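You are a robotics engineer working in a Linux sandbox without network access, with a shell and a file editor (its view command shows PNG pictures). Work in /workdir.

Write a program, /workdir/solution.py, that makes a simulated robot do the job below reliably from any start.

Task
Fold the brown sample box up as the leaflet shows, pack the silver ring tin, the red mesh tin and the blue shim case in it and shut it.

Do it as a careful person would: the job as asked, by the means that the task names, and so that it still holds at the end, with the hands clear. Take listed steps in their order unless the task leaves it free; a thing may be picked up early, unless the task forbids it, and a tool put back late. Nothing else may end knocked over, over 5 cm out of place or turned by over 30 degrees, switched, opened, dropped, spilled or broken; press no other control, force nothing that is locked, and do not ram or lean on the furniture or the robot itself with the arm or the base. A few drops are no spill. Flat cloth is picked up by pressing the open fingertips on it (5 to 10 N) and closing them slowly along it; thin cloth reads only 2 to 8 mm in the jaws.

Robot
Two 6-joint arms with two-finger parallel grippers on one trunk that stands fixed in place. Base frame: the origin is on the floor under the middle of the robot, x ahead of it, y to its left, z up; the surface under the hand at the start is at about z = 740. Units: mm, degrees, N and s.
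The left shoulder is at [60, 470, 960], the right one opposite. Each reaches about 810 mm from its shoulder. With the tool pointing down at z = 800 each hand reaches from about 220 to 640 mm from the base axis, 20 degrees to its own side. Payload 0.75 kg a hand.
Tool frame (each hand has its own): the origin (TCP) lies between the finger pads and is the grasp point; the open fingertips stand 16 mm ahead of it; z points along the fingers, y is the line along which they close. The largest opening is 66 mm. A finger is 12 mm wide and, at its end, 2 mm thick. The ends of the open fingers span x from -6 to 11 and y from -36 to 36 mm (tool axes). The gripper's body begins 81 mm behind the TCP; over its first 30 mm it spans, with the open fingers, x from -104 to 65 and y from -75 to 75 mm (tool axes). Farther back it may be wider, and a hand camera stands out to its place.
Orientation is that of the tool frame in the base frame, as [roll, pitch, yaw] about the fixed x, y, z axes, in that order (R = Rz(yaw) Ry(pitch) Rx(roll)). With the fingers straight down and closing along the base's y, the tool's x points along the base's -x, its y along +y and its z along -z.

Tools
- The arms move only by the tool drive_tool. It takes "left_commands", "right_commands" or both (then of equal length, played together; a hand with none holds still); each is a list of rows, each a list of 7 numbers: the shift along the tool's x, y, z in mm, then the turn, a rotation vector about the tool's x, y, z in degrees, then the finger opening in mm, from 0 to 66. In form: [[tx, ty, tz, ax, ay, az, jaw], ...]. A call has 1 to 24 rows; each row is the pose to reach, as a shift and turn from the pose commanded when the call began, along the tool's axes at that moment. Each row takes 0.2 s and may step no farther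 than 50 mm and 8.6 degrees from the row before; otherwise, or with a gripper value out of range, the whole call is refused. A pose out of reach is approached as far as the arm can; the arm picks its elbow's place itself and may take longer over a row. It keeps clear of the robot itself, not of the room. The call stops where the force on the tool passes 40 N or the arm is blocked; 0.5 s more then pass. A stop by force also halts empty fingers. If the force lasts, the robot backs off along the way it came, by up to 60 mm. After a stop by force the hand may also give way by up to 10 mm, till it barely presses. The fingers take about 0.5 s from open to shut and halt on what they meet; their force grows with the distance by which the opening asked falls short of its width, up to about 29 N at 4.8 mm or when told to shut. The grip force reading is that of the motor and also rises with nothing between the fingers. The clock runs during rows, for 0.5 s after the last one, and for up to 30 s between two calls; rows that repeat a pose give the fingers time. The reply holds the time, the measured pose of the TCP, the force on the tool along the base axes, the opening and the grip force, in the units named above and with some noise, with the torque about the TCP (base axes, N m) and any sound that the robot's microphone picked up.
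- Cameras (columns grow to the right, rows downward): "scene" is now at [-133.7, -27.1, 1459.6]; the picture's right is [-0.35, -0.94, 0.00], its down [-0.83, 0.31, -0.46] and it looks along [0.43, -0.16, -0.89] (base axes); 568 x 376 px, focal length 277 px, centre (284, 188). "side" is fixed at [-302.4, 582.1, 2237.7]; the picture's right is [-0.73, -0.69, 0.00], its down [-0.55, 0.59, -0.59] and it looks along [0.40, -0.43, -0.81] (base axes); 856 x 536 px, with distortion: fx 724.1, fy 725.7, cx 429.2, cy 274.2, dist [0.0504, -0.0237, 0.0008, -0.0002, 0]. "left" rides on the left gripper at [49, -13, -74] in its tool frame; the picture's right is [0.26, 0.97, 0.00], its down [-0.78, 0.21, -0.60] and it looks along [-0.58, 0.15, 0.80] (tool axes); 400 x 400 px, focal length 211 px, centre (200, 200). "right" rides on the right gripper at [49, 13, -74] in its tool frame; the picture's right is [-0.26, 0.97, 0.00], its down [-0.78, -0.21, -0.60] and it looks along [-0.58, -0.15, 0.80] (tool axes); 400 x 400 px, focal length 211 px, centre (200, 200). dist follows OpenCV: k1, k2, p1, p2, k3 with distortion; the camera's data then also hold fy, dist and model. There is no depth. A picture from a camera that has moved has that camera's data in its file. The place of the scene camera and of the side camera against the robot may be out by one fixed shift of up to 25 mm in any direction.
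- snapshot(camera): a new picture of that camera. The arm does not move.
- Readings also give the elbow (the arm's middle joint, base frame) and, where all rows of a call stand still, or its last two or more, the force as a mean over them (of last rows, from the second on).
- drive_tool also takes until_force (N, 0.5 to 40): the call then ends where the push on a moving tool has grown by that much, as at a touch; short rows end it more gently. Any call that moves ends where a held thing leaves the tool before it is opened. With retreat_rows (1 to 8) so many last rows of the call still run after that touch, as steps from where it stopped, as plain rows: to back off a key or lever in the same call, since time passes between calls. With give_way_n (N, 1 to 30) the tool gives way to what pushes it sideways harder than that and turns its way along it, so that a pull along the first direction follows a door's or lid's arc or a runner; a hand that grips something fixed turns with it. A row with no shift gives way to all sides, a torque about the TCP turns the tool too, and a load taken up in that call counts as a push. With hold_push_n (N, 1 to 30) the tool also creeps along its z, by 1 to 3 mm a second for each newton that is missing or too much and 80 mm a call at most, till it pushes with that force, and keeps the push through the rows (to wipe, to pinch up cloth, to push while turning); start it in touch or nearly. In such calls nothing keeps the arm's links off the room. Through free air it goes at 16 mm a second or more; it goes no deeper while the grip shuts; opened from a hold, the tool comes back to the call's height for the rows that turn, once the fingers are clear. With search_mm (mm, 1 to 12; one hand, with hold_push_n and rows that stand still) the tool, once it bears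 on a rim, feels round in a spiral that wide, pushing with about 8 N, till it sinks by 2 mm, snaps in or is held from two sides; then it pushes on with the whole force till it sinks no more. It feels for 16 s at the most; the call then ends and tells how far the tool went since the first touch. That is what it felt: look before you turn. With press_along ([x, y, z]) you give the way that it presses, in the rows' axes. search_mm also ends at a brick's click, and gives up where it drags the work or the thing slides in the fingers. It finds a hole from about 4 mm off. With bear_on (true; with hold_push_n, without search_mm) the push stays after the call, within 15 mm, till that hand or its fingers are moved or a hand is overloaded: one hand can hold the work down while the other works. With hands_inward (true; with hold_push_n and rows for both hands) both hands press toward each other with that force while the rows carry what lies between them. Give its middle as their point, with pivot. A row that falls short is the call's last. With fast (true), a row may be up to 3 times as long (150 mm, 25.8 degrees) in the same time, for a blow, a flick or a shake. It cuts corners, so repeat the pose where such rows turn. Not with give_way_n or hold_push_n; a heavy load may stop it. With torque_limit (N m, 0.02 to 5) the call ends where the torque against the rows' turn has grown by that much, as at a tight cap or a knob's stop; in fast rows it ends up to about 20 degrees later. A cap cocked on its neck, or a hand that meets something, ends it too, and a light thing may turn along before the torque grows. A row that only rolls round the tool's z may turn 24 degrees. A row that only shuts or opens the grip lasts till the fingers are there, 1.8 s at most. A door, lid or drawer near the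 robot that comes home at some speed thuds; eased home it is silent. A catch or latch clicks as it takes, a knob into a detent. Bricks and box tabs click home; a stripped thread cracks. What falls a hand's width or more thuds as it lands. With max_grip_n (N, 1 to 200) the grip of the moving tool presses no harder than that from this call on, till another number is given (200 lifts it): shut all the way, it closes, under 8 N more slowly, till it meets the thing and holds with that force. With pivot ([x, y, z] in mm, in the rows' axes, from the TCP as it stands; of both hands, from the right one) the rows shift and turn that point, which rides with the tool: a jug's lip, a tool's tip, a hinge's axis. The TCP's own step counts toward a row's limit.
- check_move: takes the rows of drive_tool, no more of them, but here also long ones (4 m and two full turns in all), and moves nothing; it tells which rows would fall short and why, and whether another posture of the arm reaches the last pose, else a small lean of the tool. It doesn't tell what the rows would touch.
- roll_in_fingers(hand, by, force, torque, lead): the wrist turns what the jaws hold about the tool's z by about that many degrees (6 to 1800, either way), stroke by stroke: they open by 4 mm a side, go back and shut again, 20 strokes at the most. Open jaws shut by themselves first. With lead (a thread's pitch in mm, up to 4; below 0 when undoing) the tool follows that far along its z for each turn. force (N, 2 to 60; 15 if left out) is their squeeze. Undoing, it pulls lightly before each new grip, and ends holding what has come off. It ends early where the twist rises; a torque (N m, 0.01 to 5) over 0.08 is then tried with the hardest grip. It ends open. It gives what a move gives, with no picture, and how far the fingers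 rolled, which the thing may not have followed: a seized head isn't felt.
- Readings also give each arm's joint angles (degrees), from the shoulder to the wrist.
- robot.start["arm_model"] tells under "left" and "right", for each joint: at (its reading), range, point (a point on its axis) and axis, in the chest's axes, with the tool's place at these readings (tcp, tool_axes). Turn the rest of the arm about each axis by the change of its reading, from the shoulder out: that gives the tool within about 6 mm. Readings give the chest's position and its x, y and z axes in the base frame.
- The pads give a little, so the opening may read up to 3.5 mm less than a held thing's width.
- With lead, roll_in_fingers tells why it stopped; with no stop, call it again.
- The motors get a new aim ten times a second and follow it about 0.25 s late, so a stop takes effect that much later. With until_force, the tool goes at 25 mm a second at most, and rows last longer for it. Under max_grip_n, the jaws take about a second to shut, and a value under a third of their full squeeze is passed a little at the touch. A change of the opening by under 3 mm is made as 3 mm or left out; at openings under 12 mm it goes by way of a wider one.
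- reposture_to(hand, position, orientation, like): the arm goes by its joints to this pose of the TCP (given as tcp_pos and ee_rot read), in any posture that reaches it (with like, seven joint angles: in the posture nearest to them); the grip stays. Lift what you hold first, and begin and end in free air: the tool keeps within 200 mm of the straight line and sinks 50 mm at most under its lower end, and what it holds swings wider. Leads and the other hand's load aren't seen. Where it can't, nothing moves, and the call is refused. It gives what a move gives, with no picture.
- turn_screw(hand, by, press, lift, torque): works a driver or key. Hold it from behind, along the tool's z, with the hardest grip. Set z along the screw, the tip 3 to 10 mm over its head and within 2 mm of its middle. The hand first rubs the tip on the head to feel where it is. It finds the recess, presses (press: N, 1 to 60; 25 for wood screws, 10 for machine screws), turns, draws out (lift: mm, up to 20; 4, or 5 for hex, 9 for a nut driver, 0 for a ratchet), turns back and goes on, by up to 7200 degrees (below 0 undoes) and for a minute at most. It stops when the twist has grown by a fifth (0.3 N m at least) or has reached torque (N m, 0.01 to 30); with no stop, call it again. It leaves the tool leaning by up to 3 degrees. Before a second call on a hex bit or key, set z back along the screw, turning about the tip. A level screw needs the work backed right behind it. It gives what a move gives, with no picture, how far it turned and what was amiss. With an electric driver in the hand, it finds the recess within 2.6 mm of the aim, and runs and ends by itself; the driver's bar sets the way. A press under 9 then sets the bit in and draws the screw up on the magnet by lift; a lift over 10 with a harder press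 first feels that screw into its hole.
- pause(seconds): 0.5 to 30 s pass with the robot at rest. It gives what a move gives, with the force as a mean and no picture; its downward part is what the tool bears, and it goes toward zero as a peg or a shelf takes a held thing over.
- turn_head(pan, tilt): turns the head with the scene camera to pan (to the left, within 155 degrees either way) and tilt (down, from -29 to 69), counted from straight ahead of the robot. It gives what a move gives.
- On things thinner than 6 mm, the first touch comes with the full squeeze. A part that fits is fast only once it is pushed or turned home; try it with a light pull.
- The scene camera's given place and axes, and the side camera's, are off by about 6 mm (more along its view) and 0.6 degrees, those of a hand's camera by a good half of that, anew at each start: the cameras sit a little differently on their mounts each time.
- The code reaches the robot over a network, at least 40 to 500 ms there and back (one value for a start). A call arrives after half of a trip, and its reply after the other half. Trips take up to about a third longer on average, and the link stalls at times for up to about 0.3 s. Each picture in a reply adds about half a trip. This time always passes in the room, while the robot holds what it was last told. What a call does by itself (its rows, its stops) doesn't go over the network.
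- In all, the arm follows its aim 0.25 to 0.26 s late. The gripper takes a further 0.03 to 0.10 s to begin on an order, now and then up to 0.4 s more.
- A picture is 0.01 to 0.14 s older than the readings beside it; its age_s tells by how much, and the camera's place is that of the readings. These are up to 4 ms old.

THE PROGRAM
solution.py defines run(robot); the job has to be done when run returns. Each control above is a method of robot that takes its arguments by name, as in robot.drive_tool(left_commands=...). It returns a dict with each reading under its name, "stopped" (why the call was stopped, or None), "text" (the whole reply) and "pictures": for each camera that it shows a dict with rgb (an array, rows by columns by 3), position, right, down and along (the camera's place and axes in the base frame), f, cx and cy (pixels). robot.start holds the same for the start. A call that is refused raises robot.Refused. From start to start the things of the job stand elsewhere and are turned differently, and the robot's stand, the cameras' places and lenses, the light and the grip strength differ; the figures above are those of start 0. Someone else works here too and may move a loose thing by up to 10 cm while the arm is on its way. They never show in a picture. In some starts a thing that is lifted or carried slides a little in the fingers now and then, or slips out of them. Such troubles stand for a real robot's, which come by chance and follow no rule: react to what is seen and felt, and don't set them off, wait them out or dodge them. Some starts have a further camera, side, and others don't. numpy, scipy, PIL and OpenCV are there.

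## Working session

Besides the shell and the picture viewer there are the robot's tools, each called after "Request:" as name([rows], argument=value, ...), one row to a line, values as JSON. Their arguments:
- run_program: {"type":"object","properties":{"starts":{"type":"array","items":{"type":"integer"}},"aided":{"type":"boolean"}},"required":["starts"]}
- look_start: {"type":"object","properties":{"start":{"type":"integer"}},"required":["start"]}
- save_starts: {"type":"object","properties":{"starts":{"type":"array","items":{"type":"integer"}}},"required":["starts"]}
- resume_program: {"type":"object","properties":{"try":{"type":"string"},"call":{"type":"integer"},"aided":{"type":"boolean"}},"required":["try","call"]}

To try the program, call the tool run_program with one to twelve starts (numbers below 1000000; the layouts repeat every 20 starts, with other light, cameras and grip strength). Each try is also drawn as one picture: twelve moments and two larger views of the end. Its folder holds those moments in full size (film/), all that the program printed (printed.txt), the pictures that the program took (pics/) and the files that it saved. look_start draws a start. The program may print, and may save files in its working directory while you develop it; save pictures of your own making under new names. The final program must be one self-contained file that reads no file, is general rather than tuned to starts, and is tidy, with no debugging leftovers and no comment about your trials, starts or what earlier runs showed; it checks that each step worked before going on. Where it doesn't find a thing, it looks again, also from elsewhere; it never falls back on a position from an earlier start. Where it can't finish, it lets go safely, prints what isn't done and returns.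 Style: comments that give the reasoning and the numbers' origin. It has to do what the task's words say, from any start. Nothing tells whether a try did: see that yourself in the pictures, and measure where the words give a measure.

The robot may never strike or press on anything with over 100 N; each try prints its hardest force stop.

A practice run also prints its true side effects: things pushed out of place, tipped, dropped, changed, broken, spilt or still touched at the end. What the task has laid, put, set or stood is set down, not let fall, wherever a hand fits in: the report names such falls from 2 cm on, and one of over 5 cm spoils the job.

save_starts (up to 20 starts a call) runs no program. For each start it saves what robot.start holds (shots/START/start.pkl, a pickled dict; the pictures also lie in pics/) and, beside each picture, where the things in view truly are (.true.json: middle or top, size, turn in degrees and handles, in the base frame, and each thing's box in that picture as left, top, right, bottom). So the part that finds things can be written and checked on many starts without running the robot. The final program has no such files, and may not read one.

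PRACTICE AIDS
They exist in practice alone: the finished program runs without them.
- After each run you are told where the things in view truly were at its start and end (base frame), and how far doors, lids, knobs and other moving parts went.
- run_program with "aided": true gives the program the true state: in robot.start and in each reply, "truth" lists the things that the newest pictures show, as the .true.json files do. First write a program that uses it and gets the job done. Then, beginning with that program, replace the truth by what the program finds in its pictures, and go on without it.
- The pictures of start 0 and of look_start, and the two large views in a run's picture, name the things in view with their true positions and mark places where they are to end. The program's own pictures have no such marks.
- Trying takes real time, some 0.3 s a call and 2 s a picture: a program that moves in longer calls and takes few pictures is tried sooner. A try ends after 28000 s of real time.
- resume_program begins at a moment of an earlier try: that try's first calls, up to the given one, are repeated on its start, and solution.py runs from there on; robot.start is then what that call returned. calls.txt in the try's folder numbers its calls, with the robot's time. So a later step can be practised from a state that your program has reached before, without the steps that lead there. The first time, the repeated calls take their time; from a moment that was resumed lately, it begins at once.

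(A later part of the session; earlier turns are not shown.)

```bash
cd /workdir && cat src/30_box.py src/40_vision.py
```

```text
# ---------------------------------------------------------------- the box

CARD = 3.0
TABLE = 740.0


def across(half):
    """Whole outline of a panel that is symmetric about the box's long axis."""
    return half + [(u, -v) for u, v in reversed(half)]


def die_line():
    """The flat blank: u runs from the base's middle toward the lid, v to the left (mm,
    measured in rectified pictures). name: (parent, a point of the hinge, the way the
    panel leaves it, outline)."""
    panels = {
        "base": (None, (0, 0), (1, 0), across([(69.2, 91.5), (-69, 91.5)])),
        "front": ("base", (-69, 0), (-1, 0), across([(-69, 92.7), (-112, 92.7)])),
        "top": ("front", (-112, 0), (-1, 0), across([(-112, 88.7), (-118.7, 88.3)])),
        "inner": ("top", (-118.7, 0), (-1, 0),
                  across([(-118.7, 88.3), (-159, 85.6), (-159, 67), (-162, 65), (-162, 35), (-159, 33)])),
        "back": ("base", (69.2, 0), (1, 0), across([(112.3, 91), (69.2, 91)])),
        "lid": ("back", (112.3, 0), (1, 0), across([(240.1, 86.8), (112.3, 86.8)])),
        "flap": ("lid", (240.1, 0), (1, 0), across([(275.1, 70.3), (240.1, 82.5)]))}
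    for name, s in (("left", 1), ("right", -1)):
        for part, parent, hinge, way, outline in (
                ("side", "base", (0, 91.5), (0, 1), [(65.7, 91.5), (65.7, 134.2), (-65.7, 134.2), (-65.7, 91.5)]),
                ("front ear", f"{name} side", (-65.7, 113.5), (-1, 0),
                 [(-65.7, 95), (-65.7, 132.3), (-100.8, 132.3), (-120.8, 122.3), (-120.8, 95)]),
                ("back ear", f"{name} side", (65.7, 113.5), (1, 0),
                 [(116.5, 94.5), (116.5, 122.5), (97, 132.3), (65.7, 132.3), (65.7, 94.5)]),
                ("wing", "lid", (185, 87), (0, 1),
                 [(233.2, 87), (220.4, 121.7), (157.9, 121.7), (142.1, 113.6), (130.5, 105.4),
                  (123.1, 97.1), (119.8, 87)])):
            panels[f"{name} {part}"] = (parent, (hinge[0], hinge[1] * s), (way[0], way[1] * s),
                                        [(u, v * s) for u, v in outline[::s]])
    return {name: Panel(*data) for name, data in panels.items()}


class Panel:
    """One stiff panel, in flat coordinates on the card's middle plane."""

    def __init__(self, parent, hinge, way, outline):
        self.parent, self.hinge, self.way = parent, vec(*hinge, 0), vec(*way, 0)
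        self.axis = np.cross(self.way, Z)       # a positive turn lifts the panel
        self.corners = np.array([(u, v, 0.0) for u, v in outline])
        self.width = ((self.corners - self.hinge) @ self.way).max()
        points, tangents = [], []
        for a, b in zip(self.corners, np.roll(self.corners, -1, 0)):
            length = np.linalg.norm(b - a)
            if length > 8:
                places = np.linspace(3, length - 3, 1 + int((length - 6) / 5))
                points += [a + (b - a) * d / length for d in places]
                tangents += [(b - a) / length] * len(places)
        self.rim, self.tangent = np.array(points), np.array(tangents)
        self.outward = np.cross(self.tangent, Z)
        low, high = self.corners.min(0), self.corners.max(0)
        inside = [(u, v, 0) for u in np.arange(low[0], high[0], 7) for v in np.arange(low[1], high[1], 7)
                  if cv2.pointPolygonTest(np.float32(outline), (u, v), False) > 0]
        self.grid = np.array([*inside, *self.rim, *self.corners])


PANELS = die_line()


class Box:
    """The box as it is believed to be: its base's place on the table and each crease's angle."""

    def __init__(self, x, y, yaw, angles=None):
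        self.place = vec(x, y, yaw)
        self.angles = dict.fromkeys(PANELS, 0.0) if angles is None else dict(angles)

    def but(self, place=None, **angles):
        return Box(*(self.place if place is None else place), {**self.angles, **angles})

    def folding(self, angles, step=7.0):
        """The box at even steps on the way to these crease angles."""
        count = 1 + int(max(abs(angle - self.angles[name]) for name, angle in angles.items()) / step)
        return [self.but(**{name: self.angles[name] + (angle - self.angles[name]) * k / count
                            for name, angle in angles.items()}) for k in range(1, count + 1)]

    @property
    def yaw(self):
        return self.place[2]

    def point(self, u, v, height=0.0):
        return vec(*self.place[:2], TABLE) + turn(Z, self.yaw) @ vec(u, v, height)

    def local(self, point):
        return (point - self.point(0, 0)) @ turn(Z, self.yaw)

    def frames(self):
        """name: (rotation, shift) that take a panel's flat coordinates into the room."""
        frames = {"base": (turn(Z, self.yaw), self.point(0, 0, CARD / 2))}
        for name, panel in PANELS.items():
            if panel.parent:
                rotation, shift = frames[panel.parent]
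                fold = turn(panel.axis, self.angles[name])
                frames[name] = rotation @ fold, shift + rotation @ (panel.hinge - fold @ panel.hinge)
        return frames

    def on(self, name, out, along=0.0, above=0.0):
        """A point of a panel: `out` from its hinge, `along` it, `above` its middle plane."""
        panel = PANELS[name]
        rotation, shift = self.frames()[name]
        return shift + rotation @ (panel.hinge + out * panel.way + along * np.abs(panel.axis) + above * Z)

    def way(self, name):
        return self.frames()[name][0] @ PANELS[name].way

    def normal(self, name):
        return self.frames()[name][0][:, 2]

    def points(self, raised=False):
        """Points over all panels, or only over what stands up from the table."""
        points = np.vstack([PANELS[name].grid @ rotation.T + shift
                            for name, (rotation, shift) in self.frames().items()])
        return points[points[:, 2] > TABLE + 5] if raised else points

    def rims(self):
        """Points round each panel's middle plane, and the same with tangents, outward
        directions and normals."""
        parts = []
        for name, (rotation, shift) in self.frames().items():
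            panel = PANELS[name]
            parts.append(np.stack([panel.rim @ rotation.T + shift, panel.tangent @ rotation.T,
                                   panel.outward @ rotation.T, 0 * panel.rim + rotation[:, 2]]))
        return np.concatenate(parts, 1)

    def cover(self, camera, shape):
        """Mask of the pixels that the box covers."""
        mask = np.zeros(shape, np.uint8)
        for name, (rotation, shift) in self.frames().items():
            for face in (-CARD / 2, CARD / 2):
                corners = camera.in_front((PANELS[name].corners + face * Z) @ rotation.T + shift)
                if len(corners) > 2:
                    cv2.fillPoly(mask, [np.int32((camera.project(corners) - 0.5) * 4)], 1, shift=2)
        return mask


# ---------------------------------------------------------------- seeing

class Camera:
    """A pinhole camera; the columns of `axes` are right, down and along."""

    def __init__(self, position, axes, lens=(211.0, 200.0, 200.0)):
        self.position, self.axes, self.lens = position, axes, lens

    def depth(self, points):
        return (points - self.position) @ self.axes[:, 2]

    def project(self, points):
        p = (points - self.position) @ self.axes
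        return p[..., :2] / np.maximum(p[..., 2:], 1.0) * self.lens[0] + self.lens[1:]

    def in_front(self, polygon, near=15.0):
        """The part of a polygon that lies in front of the camera."""
        kept, depth = [], self.depth(polygon) - near
        for a, b, da, db in zip(polygon, np.roll(polygon, -1, 0), depth, np.roll(depth, -1)):
            if da > 0:
                kept.append(a)
            if da * db < 0:
                kept.append(a + (b - a) * da / (da - db))
        return np.array(kept)

    def moved(self, change):
        """Shifted (mm) and turned (degrees) along the room's axes."""
        return Camera(self.position + change[:3], from_rotvec(change[3:]) @ self.axes, self.lens)

    def normals(self, points, tangents):
        """Pixels of edge points, and the picture's unit normals to the edge there."""
        pixels = self.project(points)
        t = self.project(points + 0.1 * tangents) - pixels
        return pixels, unit(np.stack([-t[:, 1], t[:, 0]], 1) + 1e-12)


class Picture:
    """A picture with its camera and the colour measures that the searches use."""

    def __init__(self, rgb, camera):
        self.rgb, self.camera = np.asarray(rgb, np.float32), camera
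        self.light = self.rgb.mean(2)
        # Card is the only large thing with much more red than blue, in sun or shade.
        self.brown = (self.rgb[..., 0] - self.rgb[..., 2]) / (3 * self.light + 30)
        # The robot and its fingers are nearly black.
        self.dark = 0.42 * np.percentile(self.light, 92)

    def plan(self, image, centre, half, pitch, height):
        """The image seen from straight above on a level plane: rows along x, columns
        along y. What the picture does not show is NaN."""
        x, y = (np.arange(-int(h / pitch), int(h / pitch) + 1) * pitch + c for c, h in zip(centre, half))
        points = np.stack(np.broadcast_arrays(x[:, None], y[None, :], height), -1)
        return sample(image, self.camera.project(points)), x, y


def sample(image, pixels):
    return map_coordinates(image, [pixels[..., 1] - 0.5, pixels[..., 0] - 0.5], order=1, cval=np.nan)


def strongest_drop(image, pixels, normals, reach):
    """Along each normal: where the image falls most steeply, and by how much over 3 px."""
    places = np.arange(-reach - 2, reach + 2.01, 0.5)
    line = sample(image, pixels[:, None] + places[None, :, None] * normals[:, None])
    drop = np.nan_to_num(line[:, :-8] + line[:, 2:-6] - line[:, 6:-2] - line[:, 8:]) / 2
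    best = drop.argmax(1)
    inner = np.clip(best, 1, drop.shape[1] - 2)
    a, b, c = (drop[np.arange(len(best)), inner + k] for k in (-1, 0, 1))
    shift = places[4:-4][inner] + 0.25 * (a - c) / np.minimum(a - 2 * b + c, -1e-6)
    return pixels + shift[:, None] * normals, np.where(best == inner, b, 0)


def cauchy(scale, priors):
    """Robust weights for edge residuals; the last `priors` residuals keep their weight."""
    def weights(error):
        w = 1 / (1 + (error / scale) ** 2)
        w[-priors:] = 1
        return w
    return weights


def search_blank(picture, box, reach, yaws):
    """Coarse search for the box round its believed place: the best match of its
    silhouette with the brown of the picture. Gives the place and the match (1 is perfect)."""
    pitch, half = 3.0, 330.0
    brown, x, y = picture.plan(picture.brown, box.place[:2], (half + reach,) * 2, pitch, TABLE + CARD)
    light = picture.plan(picture.light, box.place[:2], (half + reach,) * 2, pitch, TABLE + CARD)[0]
    seen = np.nan_to_num(light) > picture.dark
    near = seen & (np.hypot(x[:, None] - box.place[0] - 50, y[None, :] - box.place[1]) < 260 + reach / 2)
    if near.sum() < 300:
        return box.place, 0.0
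    low, high = np.percentile(brown[near], (12, 93))
    card = np.where(seen, np.clip((2 * brown - low - high) / max(high - low, 0.06) * 2, -1, 1), 0).astype(np.float32)
    size = 2 * int(half / pitch) + 1
    above = Camera(vec(0, 0, TABLE + 1e5), np.array([[0, 1, 0], [1, 0, 0], [0, 0, -1.0]]),
                   (1e5 / pitch, size / 2, size / 2))
    best = (-1.0, box.place)
    for yaw in yaws:
        inside = np.float32(box.but((0, 0, yaw)).cover(above, (size, size)))
        border = cv2.dilate(inside, np.ones((17, 17))) - inside
        match = cv2.matchTemplate(card, inside - 1.5 * border, cv2.TM_CCORR)
        shown = cv2.matchTemplate(np.float32(seen), inside + 1.5 * border, cv2.TM_CCORR)
        match /= shown + 0.1 * inside.sum()
        i, j = np.unravel_index(match.argmax(), match.shape)
        best = max(best, (match[i, j], vec(x[i + size // 2], y[j + size // 2], yaw)), key=lambda b: b[0])
    return best[1], best[0]


class Outline:
    """The box's silhouette against the bench, as expected and as found in one picture."""

    def __init__(self, picture, camera, box, reach):
        points, tangents, outward, normal = box.rims()
        pixels, normals = camera.normals(points, tangents)
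        normals *= np.sign(((camera.project(points + 0.1 * outward) - pixels) * normals).sum(1))[:, None]
        # Of the card's two faces, the one that shows farther out makes the silhouette.
        self.face = CARD / 2 * np.sign(((camera.project(points + 0.1 * normal) - pixels) * normals).sum(1))
        pixels = camera.project(points + self.face[:, None] * normal)
        cover = box.cover(camera, picture.light.shape).astype(np.float32)
        free = np.all([sample(cover, pixels + d * normals) < 0.5 for d in (2.5, 5)], 0)
        expected = free & (camera.depth(points) > 25) & (sample(picture.light, pixels + 3 * normals) > picture.dark)
        found, drop = strongest_drop(picture.brown, pixels, normals, reach)
        self.good = expected & (drop > 0.035) & (sample(picture.light, found + 3 * normals) > picture.dark)
        self.expected, self.found, self.normals = expected, found[self.good], normals[self.good]

    def error(self, camera, box):
        points, _, _, normal = box.rims()[:, self.good]
        pixels = camera.project(points + self.face[self.good, None] * normal)
        return ((pixels - self.found) * self.normals).sum(1)


def fit_camera(picture, camera, box, reaches):
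    """The camera's pose from a box that is known. Also gives the covariance of that
    pose and the number of outline points that agree with it to a pixel."""
    change, spread = np.zeros(6), vec(15, 15, 15, 4, 4, 4)
    for reach in reaches:
        outline = Outline(picture, camera.moved(change), box, reach)
        if outline.good.sum() < 20:
            return camera, None, 0
        change, information = gauss_newton(
            lambda c: np.r_[outline.error(camera.moved(c), box), c / spread], change, 3, cauchy(max(reach / 5, 0.6), 6))
    camera = camera.moved(change)
    return camera, np.linalg.inv(information), int((np.abs(outline.error(camera, box)) < 1).sum())


def fit_place(picture, box, reaches=(12, 7, 4, 3)):
    """The box's place, and the angles of its raised panels, from one calibrated picture.
    Also gives the share of the expected outline that agrees, and that in points."""
    raised = [name for name, angle in box.angles.items() if abs(angle) > 5]
    spread = np.r_[15, 15, 5, np.full(len(raised), 2.0)]

    def changed(c):
        return box.but(box.place + c[:3], **{name: box.angles[name] + d for name, d in zip(raised, c[3:])})
    change = np.zeros(len(spread))
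    for reach in reaches:
        outline = Outline(picture, picture.camera, changed(change), reach)
        if outline.good.sum() < 15:
            return box, 0.0, 0
        change, _ = gauss_newton(lambda c: np.r_[outline.error(picture.camera, changed(c)), c / spread],
                                 change, 2, cauchy(max(reach / 5, 1.0), len(spread)))
    agreeing = int((np.abs(outline.error(picture.camera, changed(change))) < 2).sum())
    return changed(change), agreeing / outline.expected.sum(), agreeing


def finger_edges(jaw):
    """Three straight silhouette edges of each finger (tool axes; measured in the hand
    pictures), as points with tangents that keep the finger on one side."""
    points, tangents = [], []
    for a, b, places in ((vec(8.47, 0, TIP), vec(-1.57, 0, TIP), np.linspace(0.25, 0.75, 6)),
                         (vec(-1.57, 0, TIP), vec(-17.23, 4.16, -30), np.linspace(0.08, 0.9, 14)),
                         (vec(15.72, 16.89, -20), vec(8.47, 1, TIP), np.linspace(0.1, 0.92, 14))):
        for s in (1, -1):
            points += [(a + (b - a) * f + Y * jaw / 2) * (1, s, 1) for f in places]
            tangents += [s * unit(b - a) * (1, s, 1)] * len(places)
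    return np.array(points), np.array(tangents)


MOUNT_SPREAD = vec(3.3, 3.3, 3.3, 0.3, 0.3, 0.3)     # a good half of 6 mm and 0.6 degrees


def fit_mount(arm, shots):
    """How the camera sits on the hand, from the fingers in (picture, opening) pairs."""
    hand, mount = Pose(np.zeros(3), np.eye(3)), np.zeros(6)
    for reach in (18, 10, 6, 3, 3):
        edges = []
        for picture, jaw in shots:
            points, tangents = finger_edges(jaw)
            pixels, normals = arm.camera(hand, mount).normals(points, tangents)
            found, rise = strongest_drop(-picture.light, pixels, normals, reach)
            good = (rise > 25) & (sample(picture.light, found - 3 * normals) < picture.dark)
            edges.append((points[good], found[good], normals[good]))
        points, found, normals = map(np.vstack, zip(*edges))

        def residuals(m):
            return np.r_[((arm.camera(hand, m).project(points) - found) * normals).sum(1), m / MOUNT_SPREAD]
        mount, _ = gauss_newton(residuals, mount, 3, cauchy(max(reach / 4, 0.6), 6))
    if (np.abs(residuals(mount)[:-6]) < 0.7).sum() < 40:
        raise Trouble(f"the {arm.name} camera does not show its fingers clearly")
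    return mount


def fit_offsets(arms, views, place):
    """Both arms' joint offsets and the blank's place, from the camera poses measured
    against the blank: (arm, joint readings, blank's place used, camera, covariance)."""
    play = np.diag(vec(0.5, 0.5, 0.5, 0.15, 0.15, 0.15) ** 2)       # backlash in the joints
    spread = np.tile(vec(2, 1.5, 1.5, 4, 4, 4), 2)
    whitening = [np.linalg.inv(np.linalg.cholesky(view[4] + play)) for view in views]

    def residuals(x):
        errors = []
        for (arm, read, used, camera, _), white in zip(views, whitening):
            model = arm.camera(arm.true_pose(read, x[:12].reshape(2, 6)[arms.index(arm)]))
            back = turn(Z, used[2] - x[14])
            position = back @ (model.position - vec(*x[12:14], 0)) + vec(*used[:2], 0)
            errors.append(white @ np.r_[position - camera.position, to_rotvec(back @ model.axes @ camera.axes.T)])
        return np.r_[np.concatenate(errors), x[:12] / spread, (x[12:] - place) / (25, 25, 5)]
    x, _ = gauss_newton(residuals, np.r_[arms[0].offset, arms[1].offset, place], 4, cauchy(3.0, 15))
    arms[0].offset, arms[1].offset = x[:6], x[6:12]
    return x[12:], np.abs(residuals(x)[:-15]).reshape(-1, 6).max(1)
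```

```bash
cd /workdir && cat src/50_items.py src/60_job.py src/62_items.py
```

```text
# ---------------------------------------------------------------- the things to pack

THICK = 18.0        # all three are this high
SEEN = 0.25         # a true match scores 0.75 or more from near by, a false one under 0.15


class Item:
    """A thing to pack, known by the coloured band on its top. `band` holds that band's
    inner and outer radius, or for the oblong case its inner and outer half sizes."""

    def __init__(self, name, colour, width, length, band):
        self.name, self.colour, self.width, self.length, self.band = name, colour, width, length, band
        self.round = width == length
        self.white_rim = self.round and band[1] < width / 2 - 3
        self.place = None           # x, y and the heading across its width
        self.floor = TABLE

    def centre(self):
        return vec(*self.place[:2], self.floor + THICK / 2)

    def points(self, place=None):
        """Points over its top and foot."""
        x, y, yaw = self.place if place is None else place
        a, b = (g.ravel() for g in np.meshgrid(np.linspace(-1, 1, 9), np.linspace(-1, 1, 9)))
        if self.round:
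            shrink = np.maximum(abs(a), abs(b)) / np.maximum(np.hypot(a, b), 1e-9)
            a, b = a * shrink, b * shrink
        flat = np.stack([a * self.width / 2, b * self.length / 2, 0 * a], 1) @ turn(Z, yaw).T
        return np.vstack([flat + vec(x, y, self.floor + h) for h in (0, THICK / 2, THICK)])

    def pattern(self, pitch, yaw):
        """Kernel that gives the band's mean less that of the white top beside it."""
        steps = np.arange(-int(38 / pitch), int(38 / pitch) + 1) * pitch
        x, y = steps[:, None], steps[None, :]
        a, b = abs(x * cos(yaw) + y * sin(yaw)), abs(y * cos(yaw) - x * sin(yaw))

        def within(size):
            beyond = np.hypot(a, b) - size if self.round else np.maximum(a - size[0], b - size[1])
            return np.clip(0.5 - beyond / pitch, 0, 1)
        band = within(self.band[1]) - within(self.band[0])
        white = within(self.band[0]) - within(np.subtract(self.band[0], 6))
        if self.white_rim:
            white = white + within(self.width / 2 - 1) - within(self.band[1])
        return np.float32(band / band.sum() - white / white.sum())

    def match(self, picture, tint, centre, half, pitch, yaws, floor):
        """Pattern match over a window of the plane of the item's top: the map of the
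        best score, of the heading that gave it, and the map's x and y."""
        plan, x, y = picture.plan(tint, centre, np.add(half, 38), pitch, floor + THICK)
        yaws = np.zeros(1) if self.round else yaws
        scores = np.array([cv2.matchTemplate(np.float32(np.nan_to_num(plan)), self.pattern(pitch, yaw), cv2.TM_CCORR)
                           for yaw in yaws])
        margin = int(38 / pitch)
        return scores.max(0), yaws[scores.argmax(0)], x[margin:-margin], y[margin:-margin]

    def all_round(self, picture, tint, place, floor):
        """Contrast of the band that two thirds of its way round reach (the ring tin's
        band has a gap); this tells one blue thing from the other."""
        ways = np.array([level(a) for a in range(0, 360, 10)])

        def round_at(size):
            reach = size if self.round else 1 / (np.abs(ways[:, :2]) / size).max(1, keepdims=True)
            points = (ways * reach) @ turn(Z, place[2]).T + vec(*place[:2], floor + THICK)
            return np.nan_to_num(sample(tint, picture.camera.project(points)))
        beside = round_at(np.subtract(self.band[0], 3.5))
        if self.white_rim:
            beside = np.maximum(beside, round_at(self.band[1] + 3.5))
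        return np.percentile(round_at(np.mean(self.band, 0)) - beside, 35)

    def search(self, picture, centre, half, floor=TABLE):
        """The item's place within a window, and how well it matches there."""
        red, green, blue = np.moveaxis(picture.rgb, 2, 0)
        # Taking off a share of green-against-blue keeps the brown card from counting as red.
        tint = blue - red if self.colour == "blue" else red - green - 0.7 * np.abs(green - blue)
        tint = tint / (3 * picture.light + 30)
        neutral = np.median(tint[picture.light >= np.percentile(picture.light, 85)])
        tint = np.clip((tint - neutral) / 0.2, 0, 1)
        coarse, yaws, x, y = self.match(picture, tint, centre, half, 1.5, np.arange(-90, 90, 7.5), floor)
        found = []
        for _ in range(4):
            i, j = np.unravel_index(coarse.argmax(), coarse.shape)
            fine, fine_yaws, fine_x, fine_y = self.match(picture, tint, (x[i], y[j]), (3, 3), 0.5,
                                                         yaws[i, j] + np.arange(-6, 6.1, 1), floor)
            k = np.unravel_index(fine.argmax(), fine.shape)
            place = vec(fine_x[k[0]], fine_y[k[1]], fine_yaws[k])
            found.append((place, self.all_round(picture, tint, place, floor)))
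            coarse[np.hypot(x[:, None] - x[i], y[None, :] - y[j]) < 15] = -1
        return max(found, key=lambda f: f[1])


# ---------------------------------------------------------------- the job

CRUISE = TABLE + 130        # TCP height that clears the box's walls and the items
FOLDING_PLACE = vec(400, -38, 0)
FRONT_PLACE = vec(443, -42, 16)
LID_PLACE = vec(305, -30, 10)
SETTING_TIME = 9
FOLD_JAW = 40.0
EDGE_PUSH = 14.0


class Job:
    def __init__(self, robot):
        self.rig = Rig(robot)
        self.left, self.right = self.rig.arms
        self.box = None
        self.ring = Item("silver ring tin", "blue", 54, 54, (15, 20))
        self.mesh = Item("red mesh tin", "red", 46, 46, (20, 23))
        self.case = Item("blue shim case", "blue", 40, 60, ((15.5, 25), (19.5, 29.5)))
        self.items = self.ring, self.mesh, self.case

    # ---- getting about

    def other(self, arm):
        return self.left if arm is self.right else self.right

    @staticmethod
    def home(arm):
        """Beside the work, out of the other hand's and the head camera's way."""
        return Pose(vec(290, 250, 930), tool(-45)) if arm.side > 0 else Pose(vec(265, -340, 930), tool(30))

    def travel(self, arm, pose, height=CRUISE, step=25.0):
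        """Up, across and down to a pose. If the way across cuts the leaflet's corner or
        comes near the other hand, its middle is pushed aside."""
        rig, other = self.rig, self.other(arm)
        path = rig.line(arm, [arm.aim.at_height(height)], 25) if arm.aim.p[2] < height else []
        start, over = path[-1] if path else arm.aim, pose.at_height(max(height, pose.p[2]))
        busy = cKDTree(other.bulk(other.aim))

        def margin(poses):
            return min(min(room_margin(arm, p), busy.query(arm.bulk(p), distance_upper_bound=60)[0].min() - 20,
                           10 + arm.spare(p)) for p in poses)
        ways = [arm.swing(start, over)]
        enough, middle = min(margin([start, over]) - 2, 8), ways[0][len(ways[0]) // 2]
        for aside in (-60 * X, 50 * Y * arm.side, vec(330, -170, middle.p[2]) - middle.p, vec(-60, 90 * arm.side, 30)):
            if margin(ways[-1]) < enough:
                ways.append(arm.swing(start, middle.but(aside)) + arm.swing(middle.but(aside), over))
        across = max(ways, key=margin) if len(ways) > 1 else ways[0]
        rig.play({arm: path + rig.line(arm, across, 40, start) + arm.between(over, pose, step) + [pose]})

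    def go_home(self, arm):
        if np.linalg.norm(arm.aim.p - self.home(arm).p) > 1:
            self.travel(arm, self.home(arm))

    def choose(self, arm, options, make_path, work=None):
        """The first option whose path is comfortably in reach and keeps the hand's body off the
        bench, the things, the room and the other hand (where it is, or at the poses of its
        coming `work`); failing that, the best one."""
        other, things = self.other(arm), cKDTree(self.obstacles())
        busy = cKDTree(np.vstack([other.bulk(pose) for pose in work or [other.aim]]))

        def margins(pose):
            body = pose.p + BODY @ pose.axes.T
            return (body[:, 2].min() - TABLE - 12, things.query(body)[0].min() - 8,
                    busy.query(arm.bulk(pose), distance_upper_bound=60)[0].min() - 20, room_margin(arm, pose) + 3)
        best = (0, None, None)
        for option in options:
            path = make_path(*option)
            margin = 3 * (min(map(arm.spare, path)) - 1) if path else 0
            debug(option, margin, path, margins)
            if margin > best[0] and np.ptp([arm.reading_for(pose)[5] for pose in path]) < 240:
                margin = min(margin, np.min([margins(pose) for pose in path[::-3] + path[:1]]))
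                best = max(best, (margin, option, path), key=lambda b: b[0])
                if margin > 12:
                    break
        if best[0] < 12: note("choose", sys._getframe(1).f_code.co_name, best[0], [o for o in best[1] or [] if np.ndim(o) == 0])
        if best[2] is None:
            raise Trouble(f"the {arm.name} hand has no room to work")
        return best[1:]

    @staticmethod
    def viewpoint(arm, target, axes, distance):
        """Pose from which the target shows in the half of the picture that the fingers leave free."""
        camera = arm.camera(Pose(np.zeros(3), axes))
        return Pose(target - camera.position - distance * unit(camera.axes @ vec(0, -0.4, 1)), axes)

    # ---- finding the blank and calibrating on it

    def get_ready(self):
        for arm in self.rig.arms:
            self.rig.pin(arm, arm.aim.but(10 * Z))
            self.travel(arm, self.home(arm))
        self.rig.take(self.rig.robot.turn_head(pan=-8, tilt=56))

    def spot_blank(self):
        place, match = search_blank(self.rig.overview(), Box(350, -120, 0), 220, np.arange(-75, 76, 3))
        if match < 0.5:
            raise Trouble("the flat box is not to be seen")
        return place

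    def calibration_views(self, arm):
        """Varied views of the blank, the first from high up, that the arm can take."""
        s, middle = arm.side, self.box.point(45, 0)
        toward = heading(arm.shoulder - middle)
        views = []
        for yaw, lean, u, distance in ((90, 10, 45, 310), (60, 30, 100, 230), (10, 25, 20, 230), (120, 20, 0, 220),
                                       (35, 0, -20, 250), (90, 35, -40, 180), (80, 15, 130, 200), (-15, 10, 0, 210)):
            for more in (0, 8, 16, 24):
                pose = self.viewpoint(arm, self.box.point(u, 30 * s), tool(-s * yaw, lean + more, toward), distance)
                if arm.spare(pose) > 4 and clear_of_room(arm, pose, 25):
                    views.append(pose)
                    break
        return views

    def calibrate(self):
        rig = self.rig
        first = self.spot_blank()
        self.box, views = Box(*first), []
        for arm in (self.right, self.left):
            poses = self.calibration_views(arm)
            self.travel(arm, poses[0])
            shots = [(rig.picture(arm), arm.opening)]
            rig.move(arm, *[poses[0].but(jaw=34)] * 3)
            arm.mount = fit_mount(arm, shots + [(rig.picture(arm), arm.opening)])
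            for pose in poses:
                self.travel(arm, pose, height=0)
                picture = rig.picture(arm)
                place, reaches = self.box.place, (12, 7, 4, 3)
                if sum(view[0] is arm for view in views) < 2:
                    place, _ = search_blank(picture, self.box, 75, self.box.yaw + np.arange(-15, 16, 3))
                    reaches = (20,) + reaches
                camera, covariance, agreeing = fit_camera(picture, picture.camera, self.box.but(place), reaches)
                if agreeing > 60:
                    views.append((arm, arm.read, place, camera, covariance))
                    self.box.place, misfit = fit_offsets(rig.arms, views, first)
                note("view", arm.name, agreeing, camera.position - picture.camera.position, self.box.place)
            self.go_home(arm)
            note(arm.name, arm.offset, arm.mount, misfit)

    # ---- finding, lifting and setting down the items

    def nearer_arm(self, point):
        return self.left if point[1] > -60 else self.right

    def good_view(self, arm, target, distance):
        """A pose, as upright as the reach allows, that shows the target."""
        toward = heading(arm.shoulder - target)
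        return self.choose(arm, product((0, 40, 80), (0, 10, 20, 30, 40), (80, 55, 30)), lambda more, lean, yaw: [
            self.viewpoint(arm, target, tool(-arm.side * yaw, lean, toward), distance + more)])[1][0]

    def look_from(self, arm, target, distance):
        self.travel(arm, self.good_view(arm, target, distance))
        return self.rig.picture(arm)

    def survey(self, wanted):
        """Look over the bench from one place after another until the wanted items are found."""
        missing = set(wanted)
        for item in wanted:
            item.place = None
        stops = [(self.left, 350, 80), (self.right, 300, -340), (self.left, 500, 60), (self.left, 270, 130),
                 (self.left, 330, -40), (self.right, 400, -230), (self.right, 240, -440), (self.right, 290, -150)]
        if missing == {self.mesh}:
            stops.sort(key=lambda stop: stop[0] is self.left)
        for arm, x, y in stops:
            picture = self.look_from(arm, vec(x, y, TABLE), 260)
            for item in list(missing):
                place, score = item.search(picture, (420, -150), (260, 400))
                note("survey", item.name, place, score)
                if score > SEEN:
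                    item.place, item.floor = place, TABLE
                    missing.remove(item)
            self.go_home(arm)
            if not missing:
                return
        raise Trouble("not found: " + ", ".join(item.name for item in missing))

    def obstacles(self, but=None):
        return np.vstack([vec(0, 0, 0)[None], self.box.points(raised=True)]
                         + [item.points() for item in self.items if item is not but and item.place is not None])

    @staticmethod
    def grasp_pose(item, place, floor, yaw, lean, jaw):
        """The fingers straddle the item with their lowest corners 4 mm over its foot."""
        axes = tool(yaw, lean, yaw)
        pose = tip_at(vec(*place[:2], floor + 4 + 5 * abs(sin(lean))), axes, jaw)
        return pose.but(level(yaw) * -5 * sin(lean))

    def grasps(self, arm, item, place, floor, lean, jaw):
        """(cost, yaw) of the ways to hold the item there that are in reach and keep clear."""
        obstacles, ways = cKDTree(self.obstacles(but=item)), []
        for yaw in range(-180, 180, 15) if item.round else (place[2] - 90, place[2] + 90):
            pose = self.grasp_pose(item, place, floor, yaw, lean, jaw)
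            spare = min(arm.spare(pose), arm.spare(pose.but(55 * Z)))
            if spare > 2 and clear_of_room(arm, pose, 10):
                room = obstacles.query(hand_points(pose))[0].min()
                if room > 3:
                    roll = arm.reading_for(pose)[5]
                    ways.append((3 * max(0, 14 - room) + max(0, 12 - spare) + abs(roll) / 15, yaw, roll))
        return ways

    def plan_carry(self, arm, item, goal, floor):
        """Lean, yaw for taking and yaw for setting down; None if there is no way."""
        plans = [(abs(lean) / 2 + take[0] + put[0], lean, take[1], put[1])
                 for lean in range(-40, 21, 10)
                 for takes, puts in [(self.grasps(arm, item, item.place, item.floor, lean, min(item.width + 16, OPEN)),
                                      self.grasps(arm, item, goal, floor, lean, item.width + 7))]
                 for take in takes for put in puts if abs(take[2] - put[2]) < 120]
        return min(plans)[1:] if plans else None

    def take(self, arm, item, goal, floor):
        """Grip the item; gives the lean and the yaw with which to set it down, or None if
        it was not where it had been seen."""
        rig = self.rig
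        for _ in range(4):
            plan = self.plan_carry(arm, item, goal, floor)
            if plan is None:
                self.draw_near(arm, item)
            else:
                lean, yaw, put_yaw = plan
                pose = self.grasp_pose(item, item.place, item.floor, yaw, lean, OPEN)
                self.travel(arm, pose.but(48 * Z))
            # The last look comes from just above, as someone may have moved it meanwhile.
            place, score = item.search(rig.picture(arm), item.place[:2], (45, 45), item.floor)
            note("hover", item.name, plan, place - item.place, score)
            if score < SEEN:
                return None
            still = np.hypot(*(place - item.place)[:2]) < 12 and abs(wrap(place[2] - item.place[2], 180)) < 10
            if plan and still:
                yaw, item.place = yaw + wrap(place[2] - item.place[2], 180), place
                break
            item.place = place
        else:
            return None
        pose = self.grasp_pose(item, item.place, item.floor, yaw, lean, min(item.width + 16, OPEN))
        rig.move(arm, pose.but(22 * Z), pose.but(20 * Z), step=10)
        rig.settle(arm, 1.2)
        rig.move(arm, pose, pose, step=6)
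        show(arm, "at grasp")
        if arm.true_pose().p[2] > pose.p[2] + 6:
            return None
        rig.move(arm, *[pose.but(jaw=0)] * 2, max_grip_n=20)
        show(arm, "gripped")
        return (lean, put_yaw) if abs(arm.opening - item.width) < 5 else None

    def holds(self, arm, item):
        return abs(arm.opening - item.width) < 6

    def carry(self, arm, item, goal, floor, lean, yaw):
        """Carry the gripped item as low as the way allows and set it down."""
        rig, start = self.rig, arm.aim
        end = self.grasp_pose(item, goal, floor, yaw, lean, 0)
        obstacles = cKDTree(self.obstacles(but=item))
        load = (item.points() - start.p) @ start.axes
        for lift in (12, 28, 56, 75):
            height = start.p[2] - item.floor + TABLE + lift
            way = arm.between(start.at_height(height), end.at_height(height), 20)
            if all(obstacles.query(np.vstack([hand_points(p.but(jaw=item.width)), p.p + load @ p.axes.T]))[0].min() > 7
                   for p in way):
                break
        rig.move(arm, start.at_height(height), step=10)
        rig.play({arm: way + way[-1:]})
        rig.settle(arm, 1.0)
        show(arm, "over goal", lift)
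        rig.move(arm, end.but(4 * Z), end.but(force=-2 * Z), step=6)
        show(arm, "down")
        item.place, item.floor = vec(*goal), floor
        loose = end.but(jaw=item.width + 7)
        rig.move(arm, end.but(force=-1 * Z), end, loose, loose, loose, step=6)
        rig.move(arm, loose.but(18 * Z), loose.but(55 * Z), step=8)

    def shift_item(self, item, goal, floor, tolerance):
        """Bring an item to a place, and see that it is there."""
        rig = self.rig
        for _ in range(6):
            arm = self.nearer_arm(item.place)
            try:
                grip = self.take(arm, item, goal, floor)
                if grip:
                    self.carry(arm, item, goal, floor, *grip)
            except Stopped as stop:
                note("stopped", stop)
            self.travel(arm, arm.aim.but(jaw=OPEN).at_height(max(arm.aim.p[2], TABLE + 85)), height=TABLE + 85)
            place, score = item.search(rig.picture(arm), item.place[:2], (60, 60), item.floor)
            note("after", item.name, place - goal, score)
            if score > SEEN:
                item.place = place
                if np.hypot(*(place - goal)[:2]) < tolerance:
                    return
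            else:
                self.go_home(arm)
                self.survey([item])
        raise Trouble(f"the {item.name} could not be set in its place")

    def draw_near(self, arm, item):
        """Slide an item that is out of reach toward the shoulder, under a fingertip."""
        toward = heading(arm.shoulder - item.centre())
        top = vec(*item.place[:2], item.floor + THICK)
        self.press(arm, self.pressing_pose(arm, [[top]], (20, 30, 40, 48)), 5)
        self.rig.move(arm, arm.aim.but(70 * level(toward), force=2.5 * level(toward) - 5 * Z), step=8)
        self.lift_off(arm)
        item.place[:2] += 70 * level(toward)[:2]
        self.travel(arm, self.good_view(arm, item.centre(), 170))

    def clear_bench(self, station):
        """Set aside the items that lie where the box or the hands round it have to go."""
        for item, spots in ((self.ring, ((255, 150), (345, 155))), (self.case, ((345, 150), (255, 150))),
                            (self.mesh, ((290, -370), (270, -440)))):
            swept = np.vstack([self.box.but(self.box.place + (station - self.box.place) * f).points()
                               for f in np.linspace(0.2, 1, 5)])
            x, y = item.place[:2]
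            if gap(swept, item.points()) > 25 and (x < 285 or y < -270):
                continue
            others = self.obstacles(but=item)
            free = [spot for spot in spots if gap(others, item.points(vec(*spot, 0))) > 16]
            if not free:
                raise Trouble(f"there is no room to set the {item.name} aside")
            self.shift_item(item, vec(*free[0], 0), TABLE, 15)
        for arm in self.rig.arms:
            self.go_home(arm)
```

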